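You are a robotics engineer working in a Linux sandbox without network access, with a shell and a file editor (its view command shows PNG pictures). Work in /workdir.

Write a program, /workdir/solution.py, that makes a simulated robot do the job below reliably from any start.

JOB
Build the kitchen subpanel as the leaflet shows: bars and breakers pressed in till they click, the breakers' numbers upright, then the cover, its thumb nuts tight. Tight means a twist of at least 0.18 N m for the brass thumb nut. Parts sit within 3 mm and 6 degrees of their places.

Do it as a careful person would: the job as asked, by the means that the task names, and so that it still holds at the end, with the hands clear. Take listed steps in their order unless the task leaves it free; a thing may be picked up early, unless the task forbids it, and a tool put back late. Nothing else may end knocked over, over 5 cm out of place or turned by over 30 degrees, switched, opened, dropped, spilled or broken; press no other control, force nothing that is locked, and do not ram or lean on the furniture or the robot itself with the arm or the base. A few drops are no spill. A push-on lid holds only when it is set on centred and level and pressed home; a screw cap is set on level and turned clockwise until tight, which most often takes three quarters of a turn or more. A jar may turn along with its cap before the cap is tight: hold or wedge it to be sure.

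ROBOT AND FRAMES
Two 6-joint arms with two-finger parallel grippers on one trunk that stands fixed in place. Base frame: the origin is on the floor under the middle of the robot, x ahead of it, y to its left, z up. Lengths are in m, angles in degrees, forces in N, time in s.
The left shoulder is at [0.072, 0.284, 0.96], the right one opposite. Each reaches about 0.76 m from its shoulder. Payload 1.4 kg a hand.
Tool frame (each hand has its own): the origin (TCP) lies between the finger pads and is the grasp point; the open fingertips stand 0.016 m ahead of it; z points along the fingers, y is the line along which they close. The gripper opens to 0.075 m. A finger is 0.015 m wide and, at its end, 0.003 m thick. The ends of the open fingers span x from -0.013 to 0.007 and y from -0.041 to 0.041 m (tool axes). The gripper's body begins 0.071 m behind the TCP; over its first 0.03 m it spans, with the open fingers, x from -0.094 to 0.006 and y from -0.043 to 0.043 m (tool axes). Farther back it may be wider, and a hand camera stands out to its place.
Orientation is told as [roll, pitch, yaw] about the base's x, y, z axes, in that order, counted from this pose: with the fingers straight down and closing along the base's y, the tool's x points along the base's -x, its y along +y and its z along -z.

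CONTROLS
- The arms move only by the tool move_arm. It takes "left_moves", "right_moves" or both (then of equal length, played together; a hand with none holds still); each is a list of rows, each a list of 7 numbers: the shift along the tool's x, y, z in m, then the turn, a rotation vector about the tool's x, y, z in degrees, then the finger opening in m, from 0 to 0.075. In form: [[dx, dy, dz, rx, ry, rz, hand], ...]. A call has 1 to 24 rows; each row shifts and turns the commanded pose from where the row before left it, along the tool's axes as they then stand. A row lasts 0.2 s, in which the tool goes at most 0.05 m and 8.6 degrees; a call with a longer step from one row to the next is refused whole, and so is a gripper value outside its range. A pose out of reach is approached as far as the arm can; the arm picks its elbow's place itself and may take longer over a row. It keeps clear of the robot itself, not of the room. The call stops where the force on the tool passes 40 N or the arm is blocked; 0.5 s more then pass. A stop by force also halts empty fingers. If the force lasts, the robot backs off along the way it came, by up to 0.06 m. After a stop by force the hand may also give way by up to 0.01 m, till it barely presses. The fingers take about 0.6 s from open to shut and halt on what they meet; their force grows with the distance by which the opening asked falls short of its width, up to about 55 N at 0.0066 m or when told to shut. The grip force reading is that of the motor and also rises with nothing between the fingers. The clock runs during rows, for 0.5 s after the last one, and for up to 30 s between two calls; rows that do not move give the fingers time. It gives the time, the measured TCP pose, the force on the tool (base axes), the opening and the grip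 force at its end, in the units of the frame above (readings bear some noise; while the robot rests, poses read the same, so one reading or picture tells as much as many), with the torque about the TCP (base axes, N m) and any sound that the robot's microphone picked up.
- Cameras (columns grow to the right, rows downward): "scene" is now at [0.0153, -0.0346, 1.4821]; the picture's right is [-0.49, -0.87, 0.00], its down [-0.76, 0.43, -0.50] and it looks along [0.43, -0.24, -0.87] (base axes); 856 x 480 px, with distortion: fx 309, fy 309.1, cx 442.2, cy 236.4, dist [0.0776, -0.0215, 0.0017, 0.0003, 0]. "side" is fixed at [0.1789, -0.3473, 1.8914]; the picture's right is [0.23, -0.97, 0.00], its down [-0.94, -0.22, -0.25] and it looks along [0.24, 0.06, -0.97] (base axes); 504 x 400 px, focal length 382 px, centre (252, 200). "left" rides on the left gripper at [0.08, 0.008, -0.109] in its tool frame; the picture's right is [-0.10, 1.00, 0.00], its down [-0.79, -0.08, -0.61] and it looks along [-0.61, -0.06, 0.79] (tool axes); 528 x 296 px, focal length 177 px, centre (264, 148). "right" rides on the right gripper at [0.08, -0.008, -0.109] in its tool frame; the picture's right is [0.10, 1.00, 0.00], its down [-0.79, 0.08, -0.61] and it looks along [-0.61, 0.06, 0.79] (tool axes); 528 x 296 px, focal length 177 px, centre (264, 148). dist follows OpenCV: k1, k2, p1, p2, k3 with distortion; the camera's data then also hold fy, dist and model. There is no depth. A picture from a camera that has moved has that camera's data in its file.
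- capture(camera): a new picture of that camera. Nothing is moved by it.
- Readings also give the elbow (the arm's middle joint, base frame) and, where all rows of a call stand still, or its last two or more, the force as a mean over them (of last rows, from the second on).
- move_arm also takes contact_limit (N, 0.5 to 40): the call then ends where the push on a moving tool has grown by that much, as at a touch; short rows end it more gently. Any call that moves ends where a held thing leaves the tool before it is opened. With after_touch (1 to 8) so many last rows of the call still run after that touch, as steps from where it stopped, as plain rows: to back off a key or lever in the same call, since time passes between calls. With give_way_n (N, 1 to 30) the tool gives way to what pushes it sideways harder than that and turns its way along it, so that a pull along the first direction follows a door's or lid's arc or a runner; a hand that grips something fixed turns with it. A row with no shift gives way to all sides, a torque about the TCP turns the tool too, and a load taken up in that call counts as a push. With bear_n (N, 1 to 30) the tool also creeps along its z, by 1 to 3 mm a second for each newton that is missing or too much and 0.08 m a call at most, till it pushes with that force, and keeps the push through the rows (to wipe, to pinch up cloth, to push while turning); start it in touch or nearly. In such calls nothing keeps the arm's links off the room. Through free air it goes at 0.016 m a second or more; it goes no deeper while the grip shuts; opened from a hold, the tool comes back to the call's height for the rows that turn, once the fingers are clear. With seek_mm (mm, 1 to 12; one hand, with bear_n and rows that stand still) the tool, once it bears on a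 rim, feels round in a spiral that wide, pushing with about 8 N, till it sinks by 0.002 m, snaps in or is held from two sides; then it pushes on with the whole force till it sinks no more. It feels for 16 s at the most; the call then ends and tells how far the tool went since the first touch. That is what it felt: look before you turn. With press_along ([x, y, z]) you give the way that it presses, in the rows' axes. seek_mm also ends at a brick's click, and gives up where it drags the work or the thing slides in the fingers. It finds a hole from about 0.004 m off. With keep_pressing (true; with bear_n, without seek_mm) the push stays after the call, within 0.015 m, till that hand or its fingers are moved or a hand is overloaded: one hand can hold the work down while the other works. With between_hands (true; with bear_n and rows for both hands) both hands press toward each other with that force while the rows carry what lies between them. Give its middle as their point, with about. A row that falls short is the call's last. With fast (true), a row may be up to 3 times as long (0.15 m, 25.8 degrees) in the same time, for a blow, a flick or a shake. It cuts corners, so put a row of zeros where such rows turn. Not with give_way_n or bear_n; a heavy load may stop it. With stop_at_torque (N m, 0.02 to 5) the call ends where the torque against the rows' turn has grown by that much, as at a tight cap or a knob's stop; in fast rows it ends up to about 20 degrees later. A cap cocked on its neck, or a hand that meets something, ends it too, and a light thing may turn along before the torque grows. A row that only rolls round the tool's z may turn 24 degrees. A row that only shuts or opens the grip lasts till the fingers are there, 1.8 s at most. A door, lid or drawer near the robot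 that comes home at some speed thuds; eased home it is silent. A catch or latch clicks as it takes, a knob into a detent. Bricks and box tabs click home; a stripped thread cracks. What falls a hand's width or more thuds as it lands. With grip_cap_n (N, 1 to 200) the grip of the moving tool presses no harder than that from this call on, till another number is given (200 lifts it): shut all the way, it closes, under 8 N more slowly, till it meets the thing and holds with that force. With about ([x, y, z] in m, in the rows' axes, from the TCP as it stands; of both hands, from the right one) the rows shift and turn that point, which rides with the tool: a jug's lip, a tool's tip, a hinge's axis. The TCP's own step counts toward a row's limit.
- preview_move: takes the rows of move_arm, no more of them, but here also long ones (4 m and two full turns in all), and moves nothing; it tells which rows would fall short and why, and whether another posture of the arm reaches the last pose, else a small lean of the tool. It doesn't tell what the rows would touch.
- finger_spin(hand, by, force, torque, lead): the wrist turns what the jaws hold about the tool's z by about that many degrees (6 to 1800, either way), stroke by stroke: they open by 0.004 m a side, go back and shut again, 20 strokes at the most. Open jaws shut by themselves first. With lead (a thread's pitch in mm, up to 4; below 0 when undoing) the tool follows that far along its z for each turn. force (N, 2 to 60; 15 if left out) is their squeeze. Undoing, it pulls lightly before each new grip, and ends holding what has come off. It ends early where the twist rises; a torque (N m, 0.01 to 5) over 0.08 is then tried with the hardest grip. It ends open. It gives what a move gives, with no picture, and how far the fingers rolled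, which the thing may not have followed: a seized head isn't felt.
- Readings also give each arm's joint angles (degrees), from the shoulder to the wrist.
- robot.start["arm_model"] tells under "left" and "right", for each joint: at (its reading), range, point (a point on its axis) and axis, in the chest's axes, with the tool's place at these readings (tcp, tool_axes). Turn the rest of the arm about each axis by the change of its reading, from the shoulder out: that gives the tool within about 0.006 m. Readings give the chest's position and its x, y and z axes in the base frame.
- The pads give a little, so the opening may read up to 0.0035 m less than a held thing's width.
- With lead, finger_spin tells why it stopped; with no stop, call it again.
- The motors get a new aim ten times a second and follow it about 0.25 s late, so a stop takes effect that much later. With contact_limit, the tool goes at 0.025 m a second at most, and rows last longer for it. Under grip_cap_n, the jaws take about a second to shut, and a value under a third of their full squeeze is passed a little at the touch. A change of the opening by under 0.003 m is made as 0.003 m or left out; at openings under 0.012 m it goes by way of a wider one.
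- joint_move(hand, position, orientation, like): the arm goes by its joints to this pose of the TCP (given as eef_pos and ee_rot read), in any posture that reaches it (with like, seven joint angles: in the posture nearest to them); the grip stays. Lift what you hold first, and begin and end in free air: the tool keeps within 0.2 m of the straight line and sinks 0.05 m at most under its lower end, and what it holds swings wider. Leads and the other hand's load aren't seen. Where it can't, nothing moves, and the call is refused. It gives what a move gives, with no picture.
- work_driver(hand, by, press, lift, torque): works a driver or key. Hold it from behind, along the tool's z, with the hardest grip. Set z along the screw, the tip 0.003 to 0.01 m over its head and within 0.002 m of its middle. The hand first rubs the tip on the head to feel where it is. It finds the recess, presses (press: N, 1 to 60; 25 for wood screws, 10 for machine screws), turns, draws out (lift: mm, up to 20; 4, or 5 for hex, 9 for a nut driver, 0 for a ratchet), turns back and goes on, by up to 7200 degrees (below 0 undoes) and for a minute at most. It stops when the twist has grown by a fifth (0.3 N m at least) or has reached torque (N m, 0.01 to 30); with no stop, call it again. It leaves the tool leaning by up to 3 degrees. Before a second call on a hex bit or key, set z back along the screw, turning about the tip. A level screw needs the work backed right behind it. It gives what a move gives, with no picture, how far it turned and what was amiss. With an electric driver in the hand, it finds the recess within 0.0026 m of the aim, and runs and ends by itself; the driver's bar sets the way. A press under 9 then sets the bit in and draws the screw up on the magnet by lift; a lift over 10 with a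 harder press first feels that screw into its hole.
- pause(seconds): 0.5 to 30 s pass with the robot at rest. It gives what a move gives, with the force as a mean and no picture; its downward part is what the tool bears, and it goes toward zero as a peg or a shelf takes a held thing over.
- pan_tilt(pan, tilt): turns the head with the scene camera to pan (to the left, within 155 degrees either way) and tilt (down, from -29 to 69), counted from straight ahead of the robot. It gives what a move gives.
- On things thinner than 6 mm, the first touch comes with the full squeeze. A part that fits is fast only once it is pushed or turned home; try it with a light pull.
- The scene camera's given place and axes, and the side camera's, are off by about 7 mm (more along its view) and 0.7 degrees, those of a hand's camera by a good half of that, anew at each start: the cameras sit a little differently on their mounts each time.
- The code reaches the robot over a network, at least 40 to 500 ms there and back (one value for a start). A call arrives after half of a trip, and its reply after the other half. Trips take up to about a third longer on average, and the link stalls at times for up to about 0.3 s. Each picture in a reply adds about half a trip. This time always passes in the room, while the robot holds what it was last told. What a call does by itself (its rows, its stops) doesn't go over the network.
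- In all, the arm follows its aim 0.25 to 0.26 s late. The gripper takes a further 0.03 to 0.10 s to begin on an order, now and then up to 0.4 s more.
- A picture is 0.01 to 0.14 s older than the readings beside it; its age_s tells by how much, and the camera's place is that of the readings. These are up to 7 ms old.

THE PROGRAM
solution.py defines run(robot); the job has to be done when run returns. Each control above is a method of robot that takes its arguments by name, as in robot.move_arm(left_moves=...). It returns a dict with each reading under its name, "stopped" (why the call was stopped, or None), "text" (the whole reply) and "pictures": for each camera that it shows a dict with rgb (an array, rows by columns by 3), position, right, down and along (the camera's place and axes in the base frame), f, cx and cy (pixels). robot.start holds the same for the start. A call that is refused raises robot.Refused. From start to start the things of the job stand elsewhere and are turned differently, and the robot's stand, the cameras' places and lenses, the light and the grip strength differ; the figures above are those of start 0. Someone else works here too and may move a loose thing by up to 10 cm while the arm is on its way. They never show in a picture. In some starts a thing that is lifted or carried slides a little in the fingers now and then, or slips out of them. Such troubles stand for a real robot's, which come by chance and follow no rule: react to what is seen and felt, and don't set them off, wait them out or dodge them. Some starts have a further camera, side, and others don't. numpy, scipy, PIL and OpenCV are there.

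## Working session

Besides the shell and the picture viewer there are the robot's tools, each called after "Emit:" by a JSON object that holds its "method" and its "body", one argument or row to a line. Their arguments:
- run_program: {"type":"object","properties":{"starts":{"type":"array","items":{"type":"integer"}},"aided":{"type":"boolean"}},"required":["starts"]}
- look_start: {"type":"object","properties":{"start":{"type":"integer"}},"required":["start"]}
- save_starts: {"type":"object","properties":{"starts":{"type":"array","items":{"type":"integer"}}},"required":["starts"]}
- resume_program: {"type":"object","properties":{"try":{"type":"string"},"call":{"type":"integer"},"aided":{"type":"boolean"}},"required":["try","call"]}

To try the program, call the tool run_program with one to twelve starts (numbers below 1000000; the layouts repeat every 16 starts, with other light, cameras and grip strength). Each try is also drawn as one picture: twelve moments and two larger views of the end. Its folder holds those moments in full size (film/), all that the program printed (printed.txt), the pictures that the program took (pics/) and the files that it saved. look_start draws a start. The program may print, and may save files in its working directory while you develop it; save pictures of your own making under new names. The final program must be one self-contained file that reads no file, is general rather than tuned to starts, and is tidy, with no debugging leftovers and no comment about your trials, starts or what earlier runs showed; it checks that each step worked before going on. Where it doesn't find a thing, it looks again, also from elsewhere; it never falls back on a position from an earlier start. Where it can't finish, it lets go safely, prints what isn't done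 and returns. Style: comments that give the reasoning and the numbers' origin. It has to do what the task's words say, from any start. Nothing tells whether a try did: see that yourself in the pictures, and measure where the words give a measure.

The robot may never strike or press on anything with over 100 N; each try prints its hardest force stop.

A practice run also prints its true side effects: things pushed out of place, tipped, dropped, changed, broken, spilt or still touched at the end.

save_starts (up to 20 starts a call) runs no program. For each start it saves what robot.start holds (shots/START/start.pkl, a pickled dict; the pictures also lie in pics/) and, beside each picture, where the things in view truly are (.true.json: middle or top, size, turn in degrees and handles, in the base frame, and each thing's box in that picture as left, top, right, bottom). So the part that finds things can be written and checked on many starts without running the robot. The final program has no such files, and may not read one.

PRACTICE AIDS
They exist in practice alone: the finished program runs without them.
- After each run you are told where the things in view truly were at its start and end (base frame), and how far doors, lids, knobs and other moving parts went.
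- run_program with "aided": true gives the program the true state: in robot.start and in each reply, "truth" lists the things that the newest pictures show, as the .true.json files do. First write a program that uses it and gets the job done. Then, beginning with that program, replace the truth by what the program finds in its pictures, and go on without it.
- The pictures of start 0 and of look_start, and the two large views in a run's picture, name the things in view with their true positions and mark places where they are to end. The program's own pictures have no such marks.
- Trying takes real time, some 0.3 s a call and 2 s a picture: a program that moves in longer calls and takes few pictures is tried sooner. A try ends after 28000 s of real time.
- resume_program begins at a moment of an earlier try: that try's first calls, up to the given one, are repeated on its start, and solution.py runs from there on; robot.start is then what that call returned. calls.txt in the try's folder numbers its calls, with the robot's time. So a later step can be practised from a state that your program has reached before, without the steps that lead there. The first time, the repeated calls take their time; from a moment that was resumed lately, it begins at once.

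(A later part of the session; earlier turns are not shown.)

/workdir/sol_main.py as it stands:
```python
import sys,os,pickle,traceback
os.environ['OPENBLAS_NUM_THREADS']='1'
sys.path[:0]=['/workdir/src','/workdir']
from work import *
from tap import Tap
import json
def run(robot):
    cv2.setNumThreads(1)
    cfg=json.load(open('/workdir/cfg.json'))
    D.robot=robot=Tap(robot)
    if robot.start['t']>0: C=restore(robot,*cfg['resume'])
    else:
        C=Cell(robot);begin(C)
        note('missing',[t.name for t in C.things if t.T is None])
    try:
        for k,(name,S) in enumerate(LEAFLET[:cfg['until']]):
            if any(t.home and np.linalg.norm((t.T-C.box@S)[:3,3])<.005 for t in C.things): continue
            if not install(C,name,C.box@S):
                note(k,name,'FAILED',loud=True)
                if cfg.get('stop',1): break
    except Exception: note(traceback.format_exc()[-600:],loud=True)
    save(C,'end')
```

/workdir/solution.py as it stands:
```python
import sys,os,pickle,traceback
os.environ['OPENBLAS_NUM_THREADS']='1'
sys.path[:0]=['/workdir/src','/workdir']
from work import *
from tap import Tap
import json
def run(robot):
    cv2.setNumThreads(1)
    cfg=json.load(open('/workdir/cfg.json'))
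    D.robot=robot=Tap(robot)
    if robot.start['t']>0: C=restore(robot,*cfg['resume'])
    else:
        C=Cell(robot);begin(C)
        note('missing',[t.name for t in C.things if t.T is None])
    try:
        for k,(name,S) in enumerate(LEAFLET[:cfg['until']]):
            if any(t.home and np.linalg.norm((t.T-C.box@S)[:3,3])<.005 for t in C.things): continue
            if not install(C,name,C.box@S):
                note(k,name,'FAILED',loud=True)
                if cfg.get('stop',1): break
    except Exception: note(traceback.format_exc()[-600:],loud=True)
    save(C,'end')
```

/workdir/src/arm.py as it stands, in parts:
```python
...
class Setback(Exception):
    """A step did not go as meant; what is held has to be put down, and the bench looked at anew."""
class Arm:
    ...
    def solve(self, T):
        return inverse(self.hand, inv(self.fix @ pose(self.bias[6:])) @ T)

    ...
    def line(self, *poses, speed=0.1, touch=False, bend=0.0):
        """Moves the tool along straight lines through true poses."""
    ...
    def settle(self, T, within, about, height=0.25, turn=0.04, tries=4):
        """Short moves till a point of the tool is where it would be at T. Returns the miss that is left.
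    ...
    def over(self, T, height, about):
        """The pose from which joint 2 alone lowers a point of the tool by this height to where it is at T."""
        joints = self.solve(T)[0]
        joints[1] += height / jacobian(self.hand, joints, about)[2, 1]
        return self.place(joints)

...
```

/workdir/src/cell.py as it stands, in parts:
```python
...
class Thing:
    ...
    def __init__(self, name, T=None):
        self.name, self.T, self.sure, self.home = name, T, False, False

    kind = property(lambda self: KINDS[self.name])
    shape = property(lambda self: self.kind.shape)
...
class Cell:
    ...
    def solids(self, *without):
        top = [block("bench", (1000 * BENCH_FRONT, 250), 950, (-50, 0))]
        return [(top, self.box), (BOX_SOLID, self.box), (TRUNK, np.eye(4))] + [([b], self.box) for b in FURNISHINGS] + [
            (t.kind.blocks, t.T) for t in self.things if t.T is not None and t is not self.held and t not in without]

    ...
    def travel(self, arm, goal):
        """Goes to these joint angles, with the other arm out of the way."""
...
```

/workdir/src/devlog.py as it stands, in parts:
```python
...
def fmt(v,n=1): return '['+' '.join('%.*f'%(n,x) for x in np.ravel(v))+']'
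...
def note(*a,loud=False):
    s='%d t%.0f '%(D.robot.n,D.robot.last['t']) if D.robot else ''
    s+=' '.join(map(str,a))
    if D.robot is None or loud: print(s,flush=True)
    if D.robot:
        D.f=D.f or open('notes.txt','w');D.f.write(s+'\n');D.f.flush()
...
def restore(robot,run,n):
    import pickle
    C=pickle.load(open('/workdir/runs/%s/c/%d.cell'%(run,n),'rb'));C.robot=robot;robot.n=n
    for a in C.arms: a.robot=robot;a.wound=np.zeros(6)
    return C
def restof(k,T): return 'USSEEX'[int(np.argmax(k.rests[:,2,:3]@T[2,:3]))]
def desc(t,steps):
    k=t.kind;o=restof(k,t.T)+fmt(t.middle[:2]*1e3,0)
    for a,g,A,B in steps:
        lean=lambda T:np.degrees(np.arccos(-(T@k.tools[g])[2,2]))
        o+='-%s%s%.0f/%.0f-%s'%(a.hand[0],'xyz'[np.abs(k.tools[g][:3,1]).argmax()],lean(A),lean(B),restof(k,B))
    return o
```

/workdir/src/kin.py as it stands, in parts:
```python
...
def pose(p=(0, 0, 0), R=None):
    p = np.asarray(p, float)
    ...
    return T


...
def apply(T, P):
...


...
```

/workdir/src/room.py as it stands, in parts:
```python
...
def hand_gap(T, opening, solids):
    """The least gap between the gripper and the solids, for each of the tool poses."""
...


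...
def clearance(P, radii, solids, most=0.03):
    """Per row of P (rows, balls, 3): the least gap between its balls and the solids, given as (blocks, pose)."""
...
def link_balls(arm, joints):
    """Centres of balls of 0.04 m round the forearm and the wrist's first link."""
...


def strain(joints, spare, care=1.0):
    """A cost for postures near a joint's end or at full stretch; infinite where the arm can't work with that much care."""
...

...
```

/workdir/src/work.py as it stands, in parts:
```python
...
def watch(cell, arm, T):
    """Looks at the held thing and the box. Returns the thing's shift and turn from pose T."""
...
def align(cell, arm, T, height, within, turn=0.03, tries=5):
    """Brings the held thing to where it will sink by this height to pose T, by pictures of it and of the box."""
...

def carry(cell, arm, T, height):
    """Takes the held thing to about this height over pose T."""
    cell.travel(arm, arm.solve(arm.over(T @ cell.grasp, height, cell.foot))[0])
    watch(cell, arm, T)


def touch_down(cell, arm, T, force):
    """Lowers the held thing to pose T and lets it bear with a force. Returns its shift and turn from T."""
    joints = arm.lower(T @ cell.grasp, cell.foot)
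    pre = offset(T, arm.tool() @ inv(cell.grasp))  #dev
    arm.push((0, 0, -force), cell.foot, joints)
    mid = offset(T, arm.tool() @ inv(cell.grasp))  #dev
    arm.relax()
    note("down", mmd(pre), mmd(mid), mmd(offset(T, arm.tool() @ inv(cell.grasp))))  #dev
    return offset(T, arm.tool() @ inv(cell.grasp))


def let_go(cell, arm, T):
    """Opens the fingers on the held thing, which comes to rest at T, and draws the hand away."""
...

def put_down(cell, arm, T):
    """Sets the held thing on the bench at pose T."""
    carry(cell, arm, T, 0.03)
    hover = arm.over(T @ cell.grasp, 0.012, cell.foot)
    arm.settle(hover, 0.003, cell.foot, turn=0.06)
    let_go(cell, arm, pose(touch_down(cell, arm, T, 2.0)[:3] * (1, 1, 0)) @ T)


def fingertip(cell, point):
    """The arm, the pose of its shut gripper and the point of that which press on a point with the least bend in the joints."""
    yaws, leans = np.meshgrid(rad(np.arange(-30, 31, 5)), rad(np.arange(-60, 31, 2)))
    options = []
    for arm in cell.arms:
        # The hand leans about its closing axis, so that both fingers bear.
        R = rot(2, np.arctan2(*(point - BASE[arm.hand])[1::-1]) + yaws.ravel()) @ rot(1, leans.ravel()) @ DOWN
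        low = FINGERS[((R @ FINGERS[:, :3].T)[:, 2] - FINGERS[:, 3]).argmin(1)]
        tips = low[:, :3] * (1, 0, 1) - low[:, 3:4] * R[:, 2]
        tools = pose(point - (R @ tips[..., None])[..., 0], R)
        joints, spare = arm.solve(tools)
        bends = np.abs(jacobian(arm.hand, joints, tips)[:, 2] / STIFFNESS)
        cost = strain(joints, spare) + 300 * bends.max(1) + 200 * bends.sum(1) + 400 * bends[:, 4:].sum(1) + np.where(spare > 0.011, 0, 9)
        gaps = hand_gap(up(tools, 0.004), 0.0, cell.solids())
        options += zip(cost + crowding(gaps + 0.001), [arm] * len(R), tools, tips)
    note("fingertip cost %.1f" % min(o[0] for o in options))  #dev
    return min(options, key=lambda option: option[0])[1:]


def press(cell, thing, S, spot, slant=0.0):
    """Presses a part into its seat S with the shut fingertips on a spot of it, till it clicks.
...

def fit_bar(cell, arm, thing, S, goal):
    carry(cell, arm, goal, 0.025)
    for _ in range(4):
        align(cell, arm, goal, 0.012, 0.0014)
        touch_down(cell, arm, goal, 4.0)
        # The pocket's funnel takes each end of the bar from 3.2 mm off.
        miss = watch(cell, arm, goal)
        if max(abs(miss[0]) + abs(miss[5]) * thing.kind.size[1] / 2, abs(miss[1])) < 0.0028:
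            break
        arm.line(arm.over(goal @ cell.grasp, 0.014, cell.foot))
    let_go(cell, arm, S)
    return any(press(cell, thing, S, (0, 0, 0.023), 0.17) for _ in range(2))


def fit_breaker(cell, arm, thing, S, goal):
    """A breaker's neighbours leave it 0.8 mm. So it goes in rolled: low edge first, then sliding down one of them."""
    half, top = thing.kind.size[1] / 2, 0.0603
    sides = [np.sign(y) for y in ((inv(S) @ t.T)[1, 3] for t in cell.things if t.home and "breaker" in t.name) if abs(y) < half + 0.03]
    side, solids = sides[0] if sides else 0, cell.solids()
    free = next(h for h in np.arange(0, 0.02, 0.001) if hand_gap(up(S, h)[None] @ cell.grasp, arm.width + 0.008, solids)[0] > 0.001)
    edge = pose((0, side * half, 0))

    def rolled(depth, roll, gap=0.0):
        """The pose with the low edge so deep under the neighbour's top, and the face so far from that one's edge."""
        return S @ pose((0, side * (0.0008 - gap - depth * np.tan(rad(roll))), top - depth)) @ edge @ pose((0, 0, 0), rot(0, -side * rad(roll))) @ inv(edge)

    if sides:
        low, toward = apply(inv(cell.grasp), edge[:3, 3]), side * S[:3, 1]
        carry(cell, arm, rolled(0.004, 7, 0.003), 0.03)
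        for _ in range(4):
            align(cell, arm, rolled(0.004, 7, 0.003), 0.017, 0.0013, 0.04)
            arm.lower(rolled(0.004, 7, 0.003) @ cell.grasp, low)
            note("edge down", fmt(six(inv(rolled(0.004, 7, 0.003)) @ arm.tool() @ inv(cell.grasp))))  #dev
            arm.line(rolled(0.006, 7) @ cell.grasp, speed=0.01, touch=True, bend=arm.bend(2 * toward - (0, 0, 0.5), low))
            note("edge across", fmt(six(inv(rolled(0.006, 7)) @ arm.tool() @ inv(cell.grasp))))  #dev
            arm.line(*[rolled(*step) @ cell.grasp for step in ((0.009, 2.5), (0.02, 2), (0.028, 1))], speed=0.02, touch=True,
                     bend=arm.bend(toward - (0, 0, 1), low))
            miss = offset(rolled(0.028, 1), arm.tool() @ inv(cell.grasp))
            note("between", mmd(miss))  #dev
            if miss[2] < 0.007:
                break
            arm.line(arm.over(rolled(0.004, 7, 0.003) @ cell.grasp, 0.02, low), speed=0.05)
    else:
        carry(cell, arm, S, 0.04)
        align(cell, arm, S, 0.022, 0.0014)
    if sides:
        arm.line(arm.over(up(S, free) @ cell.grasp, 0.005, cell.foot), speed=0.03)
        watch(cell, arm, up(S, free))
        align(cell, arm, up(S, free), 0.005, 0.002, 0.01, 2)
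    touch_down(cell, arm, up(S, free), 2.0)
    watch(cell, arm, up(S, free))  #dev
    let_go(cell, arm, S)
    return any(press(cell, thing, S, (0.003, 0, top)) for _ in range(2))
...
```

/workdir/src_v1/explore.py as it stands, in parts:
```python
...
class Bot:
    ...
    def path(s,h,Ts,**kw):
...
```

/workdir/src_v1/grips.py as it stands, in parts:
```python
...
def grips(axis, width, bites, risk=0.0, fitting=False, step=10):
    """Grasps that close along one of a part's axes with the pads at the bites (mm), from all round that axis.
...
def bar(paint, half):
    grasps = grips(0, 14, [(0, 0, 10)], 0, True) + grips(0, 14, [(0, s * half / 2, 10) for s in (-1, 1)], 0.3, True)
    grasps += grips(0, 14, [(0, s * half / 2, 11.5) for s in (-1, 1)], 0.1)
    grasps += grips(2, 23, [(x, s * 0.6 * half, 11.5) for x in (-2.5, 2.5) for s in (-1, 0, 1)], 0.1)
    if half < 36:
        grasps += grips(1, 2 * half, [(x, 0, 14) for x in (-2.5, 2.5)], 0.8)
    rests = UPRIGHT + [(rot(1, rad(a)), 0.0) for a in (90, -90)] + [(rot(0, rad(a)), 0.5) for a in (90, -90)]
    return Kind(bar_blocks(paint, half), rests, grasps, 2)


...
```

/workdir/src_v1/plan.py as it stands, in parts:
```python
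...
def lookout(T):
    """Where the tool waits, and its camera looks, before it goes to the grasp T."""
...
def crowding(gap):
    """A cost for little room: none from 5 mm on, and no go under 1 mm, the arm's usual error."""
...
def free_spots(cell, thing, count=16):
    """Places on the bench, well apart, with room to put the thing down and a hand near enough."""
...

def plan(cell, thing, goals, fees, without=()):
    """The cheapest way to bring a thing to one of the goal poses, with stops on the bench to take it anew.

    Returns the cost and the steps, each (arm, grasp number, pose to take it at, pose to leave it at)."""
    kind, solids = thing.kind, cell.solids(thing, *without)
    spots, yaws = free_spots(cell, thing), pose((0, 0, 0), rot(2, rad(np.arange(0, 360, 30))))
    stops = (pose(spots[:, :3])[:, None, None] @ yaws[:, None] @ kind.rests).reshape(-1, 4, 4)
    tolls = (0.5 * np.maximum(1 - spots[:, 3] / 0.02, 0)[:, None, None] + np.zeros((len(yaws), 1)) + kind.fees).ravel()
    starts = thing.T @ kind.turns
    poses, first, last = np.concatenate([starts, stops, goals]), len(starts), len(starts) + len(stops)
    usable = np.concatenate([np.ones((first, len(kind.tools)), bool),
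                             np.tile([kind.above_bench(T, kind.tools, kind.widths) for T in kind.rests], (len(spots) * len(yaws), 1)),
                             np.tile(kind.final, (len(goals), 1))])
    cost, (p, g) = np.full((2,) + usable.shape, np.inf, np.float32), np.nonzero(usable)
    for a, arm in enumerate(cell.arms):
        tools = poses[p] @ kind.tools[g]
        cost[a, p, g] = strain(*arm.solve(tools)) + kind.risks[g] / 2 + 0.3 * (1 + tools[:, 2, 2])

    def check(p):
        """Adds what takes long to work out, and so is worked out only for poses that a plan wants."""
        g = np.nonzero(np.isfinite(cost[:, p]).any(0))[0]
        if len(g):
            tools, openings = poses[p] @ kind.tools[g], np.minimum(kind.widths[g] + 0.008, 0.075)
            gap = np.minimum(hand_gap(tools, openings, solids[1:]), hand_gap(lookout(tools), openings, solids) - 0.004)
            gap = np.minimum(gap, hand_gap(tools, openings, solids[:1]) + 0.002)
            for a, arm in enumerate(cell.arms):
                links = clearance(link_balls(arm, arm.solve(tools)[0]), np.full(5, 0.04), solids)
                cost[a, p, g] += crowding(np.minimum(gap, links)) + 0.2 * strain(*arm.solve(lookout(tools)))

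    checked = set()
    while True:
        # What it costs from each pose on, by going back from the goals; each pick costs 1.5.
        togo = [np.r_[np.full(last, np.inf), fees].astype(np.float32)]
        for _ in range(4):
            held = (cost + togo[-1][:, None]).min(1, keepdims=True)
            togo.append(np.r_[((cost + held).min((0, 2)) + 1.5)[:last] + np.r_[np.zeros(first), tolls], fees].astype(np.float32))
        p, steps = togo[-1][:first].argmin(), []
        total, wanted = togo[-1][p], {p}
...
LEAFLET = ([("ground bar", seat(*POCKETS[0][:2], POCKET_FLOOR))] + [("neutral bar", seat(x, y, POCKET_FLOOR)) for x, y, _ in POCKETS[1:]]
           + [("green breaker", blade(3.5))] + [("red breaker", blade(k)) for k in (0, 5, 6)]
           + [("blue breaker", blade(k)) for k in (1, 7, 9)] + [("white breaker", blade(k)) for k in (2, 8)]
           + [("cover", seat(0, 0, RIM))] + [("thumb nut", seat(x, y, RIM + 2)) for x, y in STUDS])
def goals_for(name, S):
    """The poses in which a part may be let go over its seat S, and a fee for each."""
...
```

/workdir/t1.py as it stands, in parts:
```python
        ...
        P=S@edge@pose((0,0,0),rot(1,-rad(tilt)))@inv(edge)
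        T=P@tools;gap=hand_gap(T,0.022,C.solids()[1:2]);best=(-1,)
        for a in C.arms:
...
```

```bash
cd /workdir && sed -i 's/best=(-1,)/best=(-1,"-",0,0,0,0)/' t1.py && python t1.py
```

```text
12 [0.553 -0.006] 0:-14(r y-42 l55 r67 g4) 4:5(r y-42 l60 r66 g4) 8:19(r y-42 l60 r66 g5) 12:33(r y-42 l60 r67 g5) 16:46(r y-42 l60 r67 g5) 20:-1000(- y0 l0 r0 g0) 24:-1000(- y0 l0 r0 g0) 28:-1000(- y0 l0 r0 g0) 32:-1000(- y0 l0 r0 g0) 36:-1000(- y0 l0 r0 g0)
0 [0.540 -0.195] 0:-12(r y34 l35 r81 g6) 4:7(r y25 l35 r82 g4) 8:26(r y42 l40 r81 g4) 12:43(r y42 l40 r81 g5) 16:61(r y-42 l25 r86 g5) 20:-1000(- y0 l0 r0 g0) 24:-1000(- y0 l0 r0 g0) 28:-1000(- y0 l0 r0 g0) 32:-1000(- y0 l0 r0 g0) 36:-1000(- y0 l0 r0 g0)
4 [0.564 -0.059] 0:-28(r y-34 l55 r76 g4) 4:-11(r y-34 l60 r76 g4) 8:4(r y-34 l60 r76 g4) 12:18(r y-34 l60 r76 g4) 16:33(r y-42 l50 r77 g5) 20:-1000(- y0 l0 r0 g0) 24:-1000(- y0 l0 r0 g0) 28:-1000(- y0 l0 r0 g0) 32:-1000(- y0 l0 r0 g0) 36:-1000(- y0 l0 r0 g0)
7 [0.543 0.106] 0:-10(l y34 l55 r-83 g4) 4:6(l y34 l55 r-83 g6) 8:23(l y34 l50 r-82 g5) 12:39(l y34 l45 r-81 g5) 16:56(l y42 l40 r-80 g5) 20:-1000(- y0 l0 r0 g0) 24:-1000(- y0 l0 r0 g0) 28:-1000(- y0 l0 r0 g0) 32:-1000(- y0 l0 r0 g0) 36:-1000(- y0 l0 r0 g0)
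9 [0.493 0.244] 0:34(l y-42 l35 r-86 g6) 4:52(l y-42 l35 r-86 g6) 8:70(l y-42 l35 r-86 g6) 12:89(l y-34 l30 r-85 g5) 16:107(l y-34 l30 r-85 g5) 20:-1000(- y0 l0 r0 g0) 24:-1000(- y0 l0 r0 g0) 28:-1000(- y0 l0 r0 g0) 32:-1000(- y0 l0 r0 g0) 36:-1000(- y0 l0 r0 g0)
8 [0.605 -0.050] 0:-70(r y-34 l55 r75 g4) 4:-52(r y-34 l60 r75 g4) 8:-37(r y-34 l60 r75 g4) 12:-23(r y-34 l60 r75 g4) 16:-8(r y-42 l55 r77 g5) 20:-1000(- y0 l0 r0 g0) 24:-1000(- y0 l0 r0 g0) 28:-1000(- y0 l0 r0 g0) 32:-1000(- y0 l0 r0 g0) 36:-1000(- y0 l0 r0 g0)
14 [0.602 0.033] 0:-65(l y42 l55 r-73 g4) 4:-47(l y34 l60 r-72 g4) 8:-33(l y42 l60 r-73 g5) 12:-18(l y42 l60 r-73 g5) 16:-4(l y42 l60 r-74 g5) 20:-1000(- y0 l0 r0 g0) 24:-1000(- y0 l0 r0 g0) 28:-1000(- y0 l0 r0 g0) 32:-1000(- y0 l0 r0 g0) 36:-1000(- y0 l0 r0 g0)
```

```bash
cd /workdir && cat src/colours.py; sed -n 75,148p src/edges.py
```

```text
from grips import *

def tints(rgb):
    """Brightness and two tints, as logarithms; the offset keeps the grain of dark pixels down."""
    return np.log(np.asarray(rgb, np.float32) + 6) @ np.array([[1 / 3, 1, 0], [1 / 3, -1, 1], [1 / 3, 0, -1]], np.float32)


def bench_colour(pixels):
    """The bench's colour among pixels of it and of parts: in any light it is the warmest that covers much."""
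    if len(pixels) < 300:
        return COLOURS[0, 0]
    warmth = tints(pixels) @ (0, 1, 1)
    return np.median(pixels[np.abs(warmth - np.percentile(warmth, 75, method="lower")) < 0.13], 0)


def weigh_colours(cam, bench):
    """Gives the camera its odds: per pixel, for each paint on top and on a side, from -1 (surely not) to 1 (just so)."""
    seen = tints(cv2.GaussianBlur(cam.image, (0, 0), 0.6)) - tints(bench) + tints(COLOURS[0, 0])

    def likeness(colour, brightness, grain, fading):
        # Shade and glare change the brightness and how strong a tint is, but hardly which it is.
        mean = tints(colour)
        tint = mean * (0, 1, 1)
        spread = np.diag([brightness] + [grain + 0.05 * np.linalg.norm(tint)] * 2) ** 2 + fading ** 2 * np.outer(tint, tint)
        z = (seen - mean) @ np.linalg.cholesky(np.linalg.inv(spread)).astype(np.float32)
        q = 1 / (1 + np.einsum("...k,...k", z, z) / 5)
        return (q * q) * (q * q) / np.float32(np.linalg.det(spread) ** 0.5)

    likes = np.stack([likeness(*args) for top, side in COLOURS for args in ((top, 0.25, 0.025, 0.2), (side, 0.35, 0.05, 0.25))], -1)
    likes[..., 0] = likeness(COLOURS[0, 0], 0.3, 0.015, 0.08)
    # Brass that mirrors a lamp is too bright for the camera, and pales.
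    likes[..., 2 * PAINTS.index("brass")] += likeness((260, 255, 175), 0.2, 0.05, 0.4)
    usual = 0.4 * likes[..., :1] + 0.6 * likes.mean(2, keepdims=True)
    cam.odds = (likes - usual) / (likes + usual)


def cover_up(mask, cam, solids):
    """Marks the pixels that the solids, given as (blocks, pose), cover."""
    corners = np.indices((2, 2, 2)).reshape(3, -1).T
    for blocks, T in solids:
        for lo, hi, *_ in blocks:
            # Long blocks go in pieces, since the lens bends their outline and a part of them may lie behind the camera.
            cuts = ((hi - lo) / 0.16).astype(int) + 1
            cells = np.indices(cuts).reshape(3, -1).T[:, None] + corners
            Q = apply(inv(cam.T) @ T, lo + cells * (hi - lo) / cuts)
            for uv in cam.pixels(Q[Q[..., 2].max(1) > 0.02]).clip(-8000, 8000):
                cv2.fillConvexPoly(mask, cv2.convexHull((uv * 4).astype(np.int32)), 1, shift=2)
    return mask


def foremost(poses, scores, count, apart):
    """The poses with the highest scores, leaving out those nearer than apart (m) and 30 degrees to a better one."""
    best, scores = [], scores.copy()
    while len(best) < count and np.isfinite(scores.max()):
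        best.append(poses[scores.argmax()])
        scores[(np.abs(poses - best[-1])[:, :3] < (0.5, 0.5, 0.5, apart)).all((1, 2))] = -np.inf
    return np.array(best)


class Look:
    """What a shape looks like from each of 218 directions: points spread evenly over its outline, with their paints.

    The first MARKS of them lie on its telltale paint."""
    MARKS, POINTS = 32, 112

    def __init__(self, shape, paint):
        self.shape, self.paint = shape, PAINTS.index(paint)
        self.middle, self.radius = (shape.low + shape.high) / 2, np.linalg.norm(shape.high - shape.low) / 2
        self.points, self.paints = np.zeros((343, self.POINTS, 3), np.float32), np.zeros((343, self.POINTS), int)
        self.areas, self.normals = np.zeros((343, self.POINTS), np.float32), np.zeros_like(self.points)
        n = np.arange(2500)
        spiral = self.radius * np.sqrt(n / len(n))[:, None] * np.c_[np.cos(2.39996 * n), np.sin(2.39996 * n)]
        for k, cell in enumerate(np.indices((7, 7, 7)).reshape(3, -1).T - 3):
            if np.abs(cell).max() == 3:
                eye = self.middle + cell / np.linalg.norm(cell)
                rays = self.middle + spiral @ scipy.linalg.null_space(cell[None]).T - eye
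                dist, paints, normals = shape.cast(eye, rays)
                for marks, span in ((True, slice(self.MARKS)), (False, slice(self.MARKS, None))):
                    hits = np.nonzero(np.isfinite(dist) & ((paints == self.paint) == marks))[0]
                    if len(hits):
                        some = hits[np.linspace(0, len(hits) - 1, len(self.paints[k, span])).astype(int)]
                        self.points[k, span], self.paints[k, span] = eye + rays[some] * dist[some, None], paints[some]
                        self.normals[k, span] = normals[some]
                        self.areas[k, span] = np.pi * self.radius ** 2 * len(hits) / len(n) / len(some)

    def direction(self, eyes):
        v = eyes - self.middle
        return ((3 * v / np.abs(v).max(-1, keepdims=True)).round().astype(int) + 3) @ (49, 7, 1)

    def score(self, cams, poses):
        """Per pose: how much of the pictures bears it out, less what speaks against it, and how much of it is in view."""
        scores, shown = np.zeros(len(poses)), np.zeros(len(poses))
        for cam in cams:
            T = (inv(cam.T) @ poses).astype(np.float32)
            mid = apply(T, self.middle[None])[:, 0]
            near = np.nonzero((mid[:, 2] > 0.03) & (np.abs(cam.pixels(mid) - cam.c) < cam.c + 20).all(1))[0]
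            k = self.direction(inv(T[near])[:, :3, 3])
            u, v = np.moveaxis((cam.pixels(apply(T[near], self.points[k])) + 0.5).astype(np.int32), -1, 0)
            inside = (u >= 0) & (u < cam.w) & (v >= 0) & (v < cam.h)
            u, v = u * inside, v * inside
            # Near pictures count for more than far ones, and the telltale paint for three times its area.
            weights = self.areas[k] * inside * cam.free[v, u] * (cam.f[0] / np.linalg.norm(mid[near], axis=1))[:, None]
            weights[:, :self.MARKS] *= 3
            side = (self.normals[k] @ poses[near, 2, :3, None].astype(np.float32))[..., 0] < 0.5
            scores[near] += (weights * cam.odds[v, u, 2 * self.paints[k] + side]).sum(1)
            shown[near] += weights.sum(1)
        return scores, shown

    def seeds(self, cams, rests, count, rng):
        """Resting poses that put a point of the telltale paint on a pixel that looks like it."""
        masks = [cv2.morphologyEx((cam.odds[..., 2 * self.paint] * cam.free > 0.4).astype(np.uint8), cv2.MORPH_OPEN, np.ones((2, 2)))
                 for cam in cams]
        shares, found = np.sqrt([mask.sum() for mask in masks]), [np.zeros((0, 4, 4))]
        for cam, mask, share in zip(cams, masks, shares):
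            if share:
                n = int(count * share / shares.sum()) + 1
                uv = rng.choice(np.argwhere(mask)[:, ::-1], n)
                T = pose((0, 0, BENCH), rot(2, rng.uniform(-np.pi, np.pi, n))) @ rng.choice(rests, n)
                k = self.direction(self.middle - (cam.rays(uv)[:, None] @ T[:, :3, :3])[:, 0])
                P = apply(T, self.points[k, rng.integers(self.MARKS, size=n)][:, None])[:, 0]
                found.append(pose(cam.on_plane(uv, P[:, 2]) - P) @ T)
        return np.concatenate(found)

    def climb(self, cams, poses, rng, keep=6, normal=(0, 0, 1)):
        """Takes the best few poses that are well apart to the nearest summits, within the plane of this normal (zero: freely).

        Returns poses, scores and agreements."""
        along = np.outer(normal, normal)
        freedom = scipy.linalg.block_diag(np.eye(3) - along, 1.5 / self.radius * (along if along.any() else np.eye(3)))
        best = foremost(poses, self.score(cams, poses)[0], keep, self.radius / 2)
        for step in self.radius * np.array([0.16, 0.12, 0.08, 0.05, 0.03, 0.015]):
            moves = rng.normal(size=(len(best), 40, 6)) * step * (np.arange(40) > 0)[:, None] @ freedom
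            mid, turns = apply(best, self.middle[None]), Rotation.from_rotvec(moves[..., 3:].reshape(-1, 3)).as_matrix()
            tried = pose(mid + moves[..., :3], turns.reshape(-1, 40, 3, 3)) @ pose(-mid) @ best[:, None]
            scores = self.score(cams, tried.reshape(-1, 4, 4))[0].reshape(len(best), -1)
            best = tried[np.arange(len(best)), scores.argmax(1)]
        scores, shown = self.score(cams, best)
        order = np.argsort(-scores)
        return best[order], scores[order], (scores / (shown + 1e-9))[order]


TELLTALE = {"cover": "yellow", "green breaker": "green", "red breaker": "red", "blue breaker": "blue", "white breaker": "white",
            "ground bar": "brass", "neutral bar": "tin", "thumb nut": "brass"}


@functools.cache
def look_of(name):
    return Look(KINDS[name].shape, TELLTALE[name])
        outside = (at < 0).any(2) | (at > (self.cam.w - 1, self.cam.h - 1)).any(2) | (sample(self.cam.hidden, at) > 0)
        strength[outside[:, 2:-2]] = 0
        return strength

    def peaks(self, reach):
        """Per edge: the offset (pixels) of the best nearby response, and a weight from 0 to 1 for its clearness."""
        r = self.responses(reach + 1)
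        mid = r[:, 1:-1]
        s = (np.arange(mid.shape[1]) - (mid.shape[1] - 1) / 2) / 2
        score = np.where((mid >= r[:, :-2]) & (mid > r[:, 2:]), mid / (mid + 12) * np.exp(-0.5 * (s / (0.6 * reach)) ** 2), 0)
        k, rows = score.argmax(1), np.arange(self.count)
        a, b, c = r[rows, k], r[rows, k + 1], r[rows, k + 2]
        offset = s[k] + 0.25 * (a - c) / np.minimum(a - 2 * b + c, -1e-6)
        good = score[rows, k] > 0
        return np.where(good, offset, 0), good * b * b / (b * b + 8 ** 2)


def search(table, slopes, mean, root, rng):
    """The twist mean + root @ z, z standard normal, that puts the edges on the best responses."""
    table = table / (table + 10)
    peak = np.maximum(table - cv2.blur(table, (13, 1)), 0)
    gain = 1 / np.sqrt(len(table)) * 6
    A, b, rows = (2 * slopes @ root).T.astype(np.float32), 2 * slopes @ mean + (table.shape[1] - 1) / 2, np.arange(len(table))
    pixels = np.sqrt((A ** 2).mean(1)) / 2 + 1e-6
    # Directions that move the edges alike are mixed, so that the steps stay even in the picture.
    spread, axes = np.linalg.eigh(A @ A.T / 4 / len(table))
    z = np.r_[np.zeros((1, len(pixels))), rng.normal(size=(3000, len(pixels)))]
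    for blur in (3.0, 2.2, 1.6, 1.2, 0.8, 0.6, 0.4):
        smooth = np.pad(cv2.GaussianBlur(peak, (0, 1), blur * 1.5) * (1 + blur), ((0, 0), (1, 1)))
        cells = np.clip(z.astype(np.float32) @ A + (b + 1.5).astype(np.float32), 0, smooth.shape[1] - 1).astype(np.int32)
        score = gain * smooth.ravel()[cells + rows * smooth.shape[1]].sum(1) - 0.5 * (z * z).sum(1)
        best = z[np.argsort(-score)[:60]]
        steps = rng.normal(size=(1200, len(pixels))) * np.minimum(0.4 * blur / np.sqrt(np.abs(spread) + 1e-9), 0.3) @ axes.T
        z = np.r_[best, np.tile(best, (20, 1)) + steps]
    return mean + root @ best[0]


class Fit:
    """Moves the camera and the moved things (indices) till the tracked things' edges lie on the picture's.

    root: the prior's spread; the twists of camera and things are root @ z with z standard normal."""

    def __init__(self, cam, things, tracked, moved, root, bench, wide=True):
        rng = np.random.default_rng(0)
        start, self.things = (cam.T, list(things)), list(things)
        self.x, self.count, self.share = np.zeros(len(root)), 0, np.zeros(len(things))
        self.spread = root @ root.T
        for stage, reach in enumerate(([None, None] if wide else [3]) + [2, 2, 1.5]):
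            e = Edges(cam, self.things, tracked, bench)
            if e.count < 8:
                break
            J = e.slopes(moved)
            if reach is None:
                some = rng.permutation(e.count)[:500]
                width = int(np.clip(3 * np.percentile(np.linalg.norm(J @ root, axis=1), 80), 3, 30))
                if stage == 1 and np.abs(J @ self.x).max() < 4:
                    continue
                self.x = self.x + search(e.responses(width)[some].astype(np.float32), J[some], -self.x, root, rng)
            else:
                offset, clear = e.peaks(reach)
                A, b, x = J @ root, offset + J @ self.x, self.x
                for scale in (0.5 * reach, 0.35 * reach, 0.3 * reach):
                    miss = b - J @ x
                    w = clear / (1 + (miss / scale) ** 2) ** 2
                    # Neighbouring points share their errors: count each as good to one pixel only.
                    H = A.T @ (A * w[:, None]) + np.eye(A.shape[1])
                    x = root @ np.linalg.solve(H, A.T @ (w * b))
                self.x, self.spread, self.count, self.edges = x, root @ np.linalg.solve(H, root.T), e.count, e
                self.miss, self.weight = b - J @ x, w
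                hit = clear * (np.abs(self.miss) < 1)
                self.share = np.bincount(e.which, hit, len(things)) / np.maximum(np.bincount(e.which, minlength=len(things)), 1)
            cam.T = start[0] @ twist(self.x[:6])
            for n, k in enumerate(moved):
                self.things[k] = (things[k][0], things[k][1] @ twist(self.x[6 * n + 6:6 * n + 12]))
```

```bash
cd /workdir && python - <<'E'
import re
p='src/plan.py';s=open(p).read()
s=s.replace('''def plan(cell, thing, goals, fees, without=()):''','''def stops_for(cell, thing):
    """Poses on the bench in which a thing may be put down, and a toll for each."""
    spots, yaws = free_spots(cell, thing), pose((0, 0, 0), rot(2, rad(np.arange(0, 360, 30))))
    stops = (pose(spots[:, :3])[:, None, None] @ yaws[:, None] @ thing.kind.rests).reshape(-1, 4, 4)
    return stops, (0.5 * np.maximum(1 - spots[:, 3] / 0.02, 0)[:, None, None] + np.zeros((len(yaws), 1)) + thing.kind.fees).ravel()


def tightness(arms, tools, widths, solids):
    """For each arm, the cost of the little room that it has at these grasps and on its way from them."""
    openings = np.minimum(widths + 0.008, 0.075)
    gap = np.minimum(hand_gap(tools, openings, solids[1:]), hand_gap(lookout(tools), openings, solids) - 0.004)
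    gap = np.minimum(gap, hand_gap(tools, openings, solids[:1]) + 0.002)
    return [crowding(np.minimum(gap, clearance(link_balls(arm, arm.solve(tools)[0]), np.full(5, 0.04), solids)))
            + 0.2 * strain(*arm.solve(lookout(tools))) for arm in arms]


def plan(cell, thing, goals, fees, without=()):''')
a=s.index('    spots, yaws = free_spots(cell, thing), pose((0, 0, 0), rot(2, rad(np.arange(0, 360, 30))))\n    stops = (pose(spots[:, :3])[:, None, None] @ yaws[:, None] @ kind.rests)')
b=s.index('    starts = thing.T @ kind.turns')
s=s[:a]+'    stops, tolls = stops_for(cell, thing)\n'+s[b:]
s=s.replace("(len(spots) * len(yaws), 1)),","(len(stops) // len(kind.rests), 1)),")
a=s.index('            tools, openings = poses[p] @ kind.tools[g], np.minimum');b=s.index('    checked = set()')
s=s[:a]+'            cost[:, p, g] += tightness(cell.arms, poses[p] @ kind.tools[g], kind.widths[g], solids)\n\n'+s[b:]
s=s.replace("kind.risks[g] / 2 +","(kind.risks + thing.mishaps)[g] / 2 +")
open(p,'w').write(s)
p='src/cell.py';s=open(p).read()
s=s.replace("self.name, self.T, self.sure, self.home = name, T, False, False\n","self.name, self.T, self.sure, self.home = name, T, False, False\n        self.mishaps = 0.0  # per grasp: how much went wrong with it or one like it\n")
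open(p,'w').write(s)
p='src/grips.py';s=open(p).read()
s=s.replace("grasps = grips(0, 14, [(0, 0, 10)], 0, True) + grips(0, 14, [(0, s * half / 2, 10) for s in (-1, 1)], 0.3, True)\n",
"grasps = [g for y in (0, 0.45, -0.45) + (0.8, -0.8) * (half > 36) for g in grips(0, 14, [(0, y * half, 12)], abs(y), True)]\n")
open(p,'w').write(s)
p='src/devlog.py';s=open(p).read()
s=s.replace("    for a in C.arms: a.robot=robot;a.wound=np.zeros(6)\n","    for a in C.arms: a.robot=robot;a.wound=np.zeros(6)\n    for t in C.things: t.__dict__.setdefault('mishaps',0.)\n")
open(p,'w').write(s)
E
cat > tplan.py <<'E'
import sys,time,os;os.environ['OPENBLAS_NUM_THREADS']='1';sys.path[:0]=['/workdir/src']
import dev,pickle
from work import *
def load(s):
    C=pickle.load(open(f'data/{s}.det','rb'))
    for a in C.arms: a.bias[:]=0;a.fix=np.eye(4)
    for t in C.things: t.mishaps=0.
    return C
if __name__=='__main__':
 lo,hi=map(int,sys.argv[1].split(':'))
 for s in map(int,sys.argv[2:]):
    C=load(s);t0=time.time();out=[];n=0
    for k,(name,S) in enumerate(LEAFLET[:hi]):
        S=C.box@S;G,fees=goals_for(name,S)
        cand=[t for t in C.things if t.name==name and not t.home and t.T is not None]
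        if not cand: continue
        t=cand[0]
        if k>=lo:
          res=[plan(C,t,G,fees) for t in cand];i=int(np.argmin([r[0] for r in res]));t=cand[i];c,steps=res[i]
          if steps is None:
            m=apply(inv(C.box)@t.T,t.kind.middle);far=min(np.linalg.norm(t.T[:2,3]-b[:2]) for b in BASE.values())
            free=plan(C,t,G,fees,[u for u in C.things if not u.home])[0]
            out.append('NONE %s %s at %s r%.2f free %.1f'%(name,restof(t.kind,t.T),fmt(m[:2]*1e3,0),far,free))
          else:
            n+=len(steps)
            if c-1.5*len(steps)>3.5 or len(steps)>3 or hi-lo==1: out.append('%s %.1f %s tilt%.0f'%(name,c,desc(t,steps),np.degrees(np.arccos(min(1,steps[-1][3][2,2])))))
        t.T,t.home=S,True
    print(s,'%.0fs'%(time.time()-t0),n,out,flush=True)
E
python tplan.py 0:1 0 1 2 3 4 5 6 7 8 9 10 11 12 13 14 15
```

```text
0 0s 2 ['ground bar 6.0 S[346 -105]-lz30/60-E-rx70/23-U tilt12']
1 0s 2 ['ground bar 8.0 S[411 119]-lz20/70-E-lx30/60-U tilt8']
2 0s 1 ['ground bar 3.8 U[394 -83]-lx40/41-U tilt12']
3 0s 2 ['ground bar 5.9 S[382 -260]-rz30/60-E-rx70/23-U tilt12']
4 0s 2 ['ground bar 6.7 S[426 -187]-rz20/70-E-rx40/51-U tilt12']
5 0s 1 ['ground bar 3.7 U[387 -71]-lx40/41-U tilt12']
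6 0s 2 ['ground bar 6.7 S[381 -162]-rz60/30-E-lx30/61-U tilt12']
7 1s 2 ['ground bar 5.8 S[439 -85]-lz70/20-E-lx60/32-U tilt12']
8 0s 2 ['ground bar 9.6 S[419 52]-rz30/60-E-rx60/38-U tilt24']
9 1s 2 ['ground bar 4.2 S[358 272]-lz30/60-E-lx60/30-U tilt4']
10 0s 1 ['ground bar 3.6 U[421 -169]-rx30/34-U tilt16']
11 0s 0 ['NONE ground bar S at [169 -129] r0.68 free inf']
12 0s 2 ['ground bar 7.3 S[349 -24]-rz50/40-E-rx60/36-U tilt20']
13 0s 1 ['ground bar 2.7 U[323 88]-lx20/23-U tilt12']
14 0s 3 ['ground bar 11.2 S[473 -68]-rz0/0-S-rz30/60-E-lx60/38-U tilt24']Traceback (most recent call last):
  File "/workdir/tplan.py", line 12, in <module>
    C=load(s);t0=time.time();out=[];n=0
  File "/workdir/tplan.py", line 5, in load
    C=pickle.load(open(f'data/{s}.det','rb'))
                  ~~~~^^^^^^^^^^^^^^^^^^^^^^
FileNotFoundError: [Errno 2] No such file or directory: 'data/15.det'
```

```bash
cd /workdir && python - <<'E'
p='src/work.py';s=open(p).read()
a=s.index('def carry(');b=s.index('def touch_down(')
s=s[:a]+'''def carry(cell, arm, poses, fees, height):
    """Takes the held thing to about this height over that of the poses which suits the grasp best, and returns the pose."""
    there = None
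    for _ in range(4):
        tools = poses @ cell.grasp
        cost = fees + strain(*arm.solve(tools), 0.5) + tightness([arm], tools, np.full(len(tools), arm.width), cell.solids())[0]
        if not np.isfinite(cost.min()):
            break
        if there is not None and cost[there] < cost.min() + 1.5:
            return poses[there]
        there = cost.argmin()
        note("carry to", there, "%.1f" % cost[there])  #dev
        cell.travel(arm, arm.solve(arm.over(tools[there], height, cell.foot))[0])
        watch(cell, arm, poses[there])
    raise Setback("the grasp doesn't suit the place")


'''+s[b:]
a=s.index('def put_down(');b=s.index('def fingertip(')
s=s[:a]+'''def put_down(cell, arm, T):
    """Sets the held thing on the bench: at pose T, or elsewhere if the way it is held doesn't allow that."""
    stops, tolls = stops_for(cell, cell.held)
    T = carry(cell, arm, np.concatenate([[T], stops]), np.r_[0, 4 + tolls + np.linalg.norm(stops - T, axis=(1, 2))], 0.03)
    arm.settle(arm.over(T @ cell.grasp, 0.012, cell.foot), 0.003, cell.foot, turn=0.06)
    let_go(cell, arm, pose(touch_down(cell, arm, T, 2.0)[:3] * (1, 1, 0)) @ T)


'''+s[b:]
a=s.index('def fit_bar(');b=s.index('def fit_breaker(')
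s=s[:a]+'''def fit_bar(cell, arm, thing, S):
    goal = carry(cell, arm, *goals_for(thing.name, S), 0.025)
    for _ in range(3):
        align(cell, arm, goal, 0.012, 0.0014, tries=3)
        touch_down(cell, arm, goal, 4.0)
        # The pocket's funnel takes each end of the bar from 3.2 mm off.
        miss = watch(cell, arm, goal)
        if max(abs(miss[0]) + abs(miss[5]) * thing.kind.size[1] / 2, abs(miss[1])) < 0.0028 and miss[2] < 0.006:
            let_go(cell, arm, S)
            return any(press(cell, thing, S, (0, 0, 0.023), 0.17) for _ in range(2))
        arm.line(arm.over(goal @ cell.grasp, 0.014, cell.foot))
    raise Setback("the bar doesn't find its pocket")


'''+s[b:]
s=s.replace("def fit_breaker(cell, arm, thing, S, goal):","def fit_breaker(cell, arm, thing, S):")
s=s.replace("        carry(cell, arm, rolled(0.004, 7, 0.003), 0.03)\n","")
s=s.replace("        carry(cell, arm, S, 0.04)\n","")
s=s.replace("    side, solids = sides[0] if sides else 0, cell.solids()\n","    side, solids = sides[0] if sides else 0, cell.solids()\n    carry(cell, arm, *goals_for(thing.name, S), top + 0.01 if sides else 0.03)\n")
s=s.replace("(cell, arm, thing, S, goal):\n                    thing.T","(cell, arm, thing, S):\n                    thing.T")
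open(p,'w').write(s)
E
sed -n '/^def fit_breaker/,/^def recover/p' src/work.py | head -30; echo '{"resume":["023_start12",39],"until":12}' > cfg.json; cp sol_main.py solution.py
```

```text
def fit_breaker(cell, arm, thing, S):
    """A breaker's neighbours leave it 0.8 mm. So it goes in rolled: low edge first, then sliding down one of them."""
    half, top = thing.kind.size[1] / 2, 0.0603
    sides = [np.sign(y) for y in ((inv(S) @ t.T)[1, 3] for t in cell.things if t.home and "breaker" in t.name) if abs(y) < half + 0.03]
    side, solids = sides[0] if sides else 0, cell.solids()
    carry(cell, arm, *goals_for(thing.name, S), top + 0.01 if sides else 0.03)
    free = next(h for h in np.arange(0, 0.02, 0.001) if hand_gap(up(S, h)[None] @ cell.grasp, arm.width + 0.008, solids)[0] > 0.001)
    edge = pose((0, side * half, 0))

    def rolled(depth, roll, gap=0.0):
        """The pose with the low edge so deep under the neighbour's top, and the face so far from that one's edge."""
        return S @ pose((0, side * (0.0008 - gap - depth * np.tan(rad(roll))), top - depth)) @ edge @ pose((0, 0, 0), rot(0, -side * rad(roll))) @ inv(edge)

    if sides:
        low, toward = apply(inv(cell.grasp), edge[:3, 3]), side * S[:3, 1]
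        for _ in range(4):
            align(cell, arm, rolled(0.004, 7, 0.003), 0.017, 0.0013, 0.04)
            arm.lower(rolled(0.004, 7, 0.003) @ cell.grasp, low)
            note("edge down", fmt(six(inv(rolled(0.004, 7, 0.003)) @ arm.tool() @ inv(cell.grasp))))  #dev
            arm.line(rolled(0.006, 7) @ cell.grasp, speed=0.01, touch=True, bend=arm.bend(2 * toward - (0, 0, 0.5), low))
            note("edge across", fmt(six(inv(rolled(0.006, 7)) @ arm.tool() @ inv(cell.grasp))))  #dev
            arm.line(*[rolled(*step) @ cell.grasp for step in ((0.009, 2.5), (0.02, 2), (0.028, 1))], speed=0.02, touch=True,
                     bend=arm.bend(toward - (0, 0, 1), low))
            miss = offset(rolled(0.028, 1), arm.tool() @ inv(cell.grasp))
            note("between", mmd(miss))  #dev
            if miss[2] < 0.007:
                break
            arm.line(arm.over(rolled(0.004, 7, 0.003) @ cell.grasp, 0.02, low), speed=0.05)
    else:
        align(cell, arm, S, 0.022, 0.0014)
```

Emit:
{"method": "resume_program", "body": {
  "try": "023_start12",
  "call": 39,
  "aided": true
}}

```text
start 12: the program ran to its end; ended at 1452 s after 1014 calls; force stops 0; side effects: none; picture: runs/027_start12/film.png
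truly, at the start (base frame, m): grey subpanel cover middle [0.493, 0.314, 0.74], turned 1.0 degrees; red breaker middle [0.501, -0.294, 0.742], turned -111.0 degrees; blue breaker middle [0.383, -0.263, 0.764], turned -91.0 degrees; white breaker middle [0.489, -0.21, 0.742], turned -164.0 degrees; wide green breaker middle [0.685, -0.214, 0.755], turned 123.0 degrees; red breaker middle [0.38, -0.22, 0.764], turned -92.0 degrees; red breaker middle [0.311, -0.377, 0.742], turned -176.0 degrees; blue breaker middle [0.486, -0.414, 0.742], turned 26.0 degrees; white breaker middle [0.632, -0.44, 0.742], turned -54.0 degrees; blue breaker middle [0.384, -0.339, 0.742], turned -24.0 degrees; short neutral bar middle [0.391, 0.161, 0.737], turned 167.0 degrees; short neutral bar middle [0.412, -0.004, 0.742], turned -108.0 degrees; long brass ground bar middle [0.345, -0.021, 0.737], turned 64.0 degrees; brass thumb nut middle [0.364, 0.065, 0.738], turned -123.0 degrees; brass thumb nut middle [0.335, -0.168, 0.738], turned 171.0 degrees; brass thumb nut middle [0.318, 0.141, 0.738], turned 97.0 degrees
truly, at the end (base frame, m): grey subpanel cover middle [0.493, 0.314, 0.74], turned 1.0 degrees; red breaker middle [0.55, -0.038, 0.779], turned -90.0 degrees; blue breaker middle [0.55, 0.089, 0.778], turned -91.0 degrees; white breaker middle [0.55, -0.089, 0.779], turned -89.0 degrees; wide green breaker middle [0.55, 0.025, 0.779], turned -90.0 degrees; red breaker middle [0.55, 0.114, 0.779], turned -90.0 degrees; red breaker middle [0.55, -0.013, 0.779], turned -90.0 degrees; blue breaker middle [0.55, -0.115, 0.779], turned -90.0 degrees; white breaker middle [0.55, 0.063, 0.779], turned -90.0 degrees; blue breaker middle [0.55, -0.064, 0.779], turned -90.0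 degrees; short neutral bar middle [0.482, -0.058, 0.766], turned 90.0 degrees; short neutral bar middle [0.482, 0.058, 0.766], turned -90.0 degrees; long brass ground bar middle [0.618, 0.0, 0.766], turned -90.0 degrees; brass thumb nut middle [0.364, 0.065, 0.738], turned -123.0 degrees; brass thumb nut middle [0.335, -0.168, 0.738], turned 171.0 degrees; brass thumb nut middle [0.318, 0.141, 0.738], turned 97.0 degrees
108 t177 SETBACK ground bar the bar doesn't find its pocket
559 t804 SETBACK red breaker the arm stopped: stopped in row 1 (right hand): the held thing left the tool; the commanded pose is now the measured one
```

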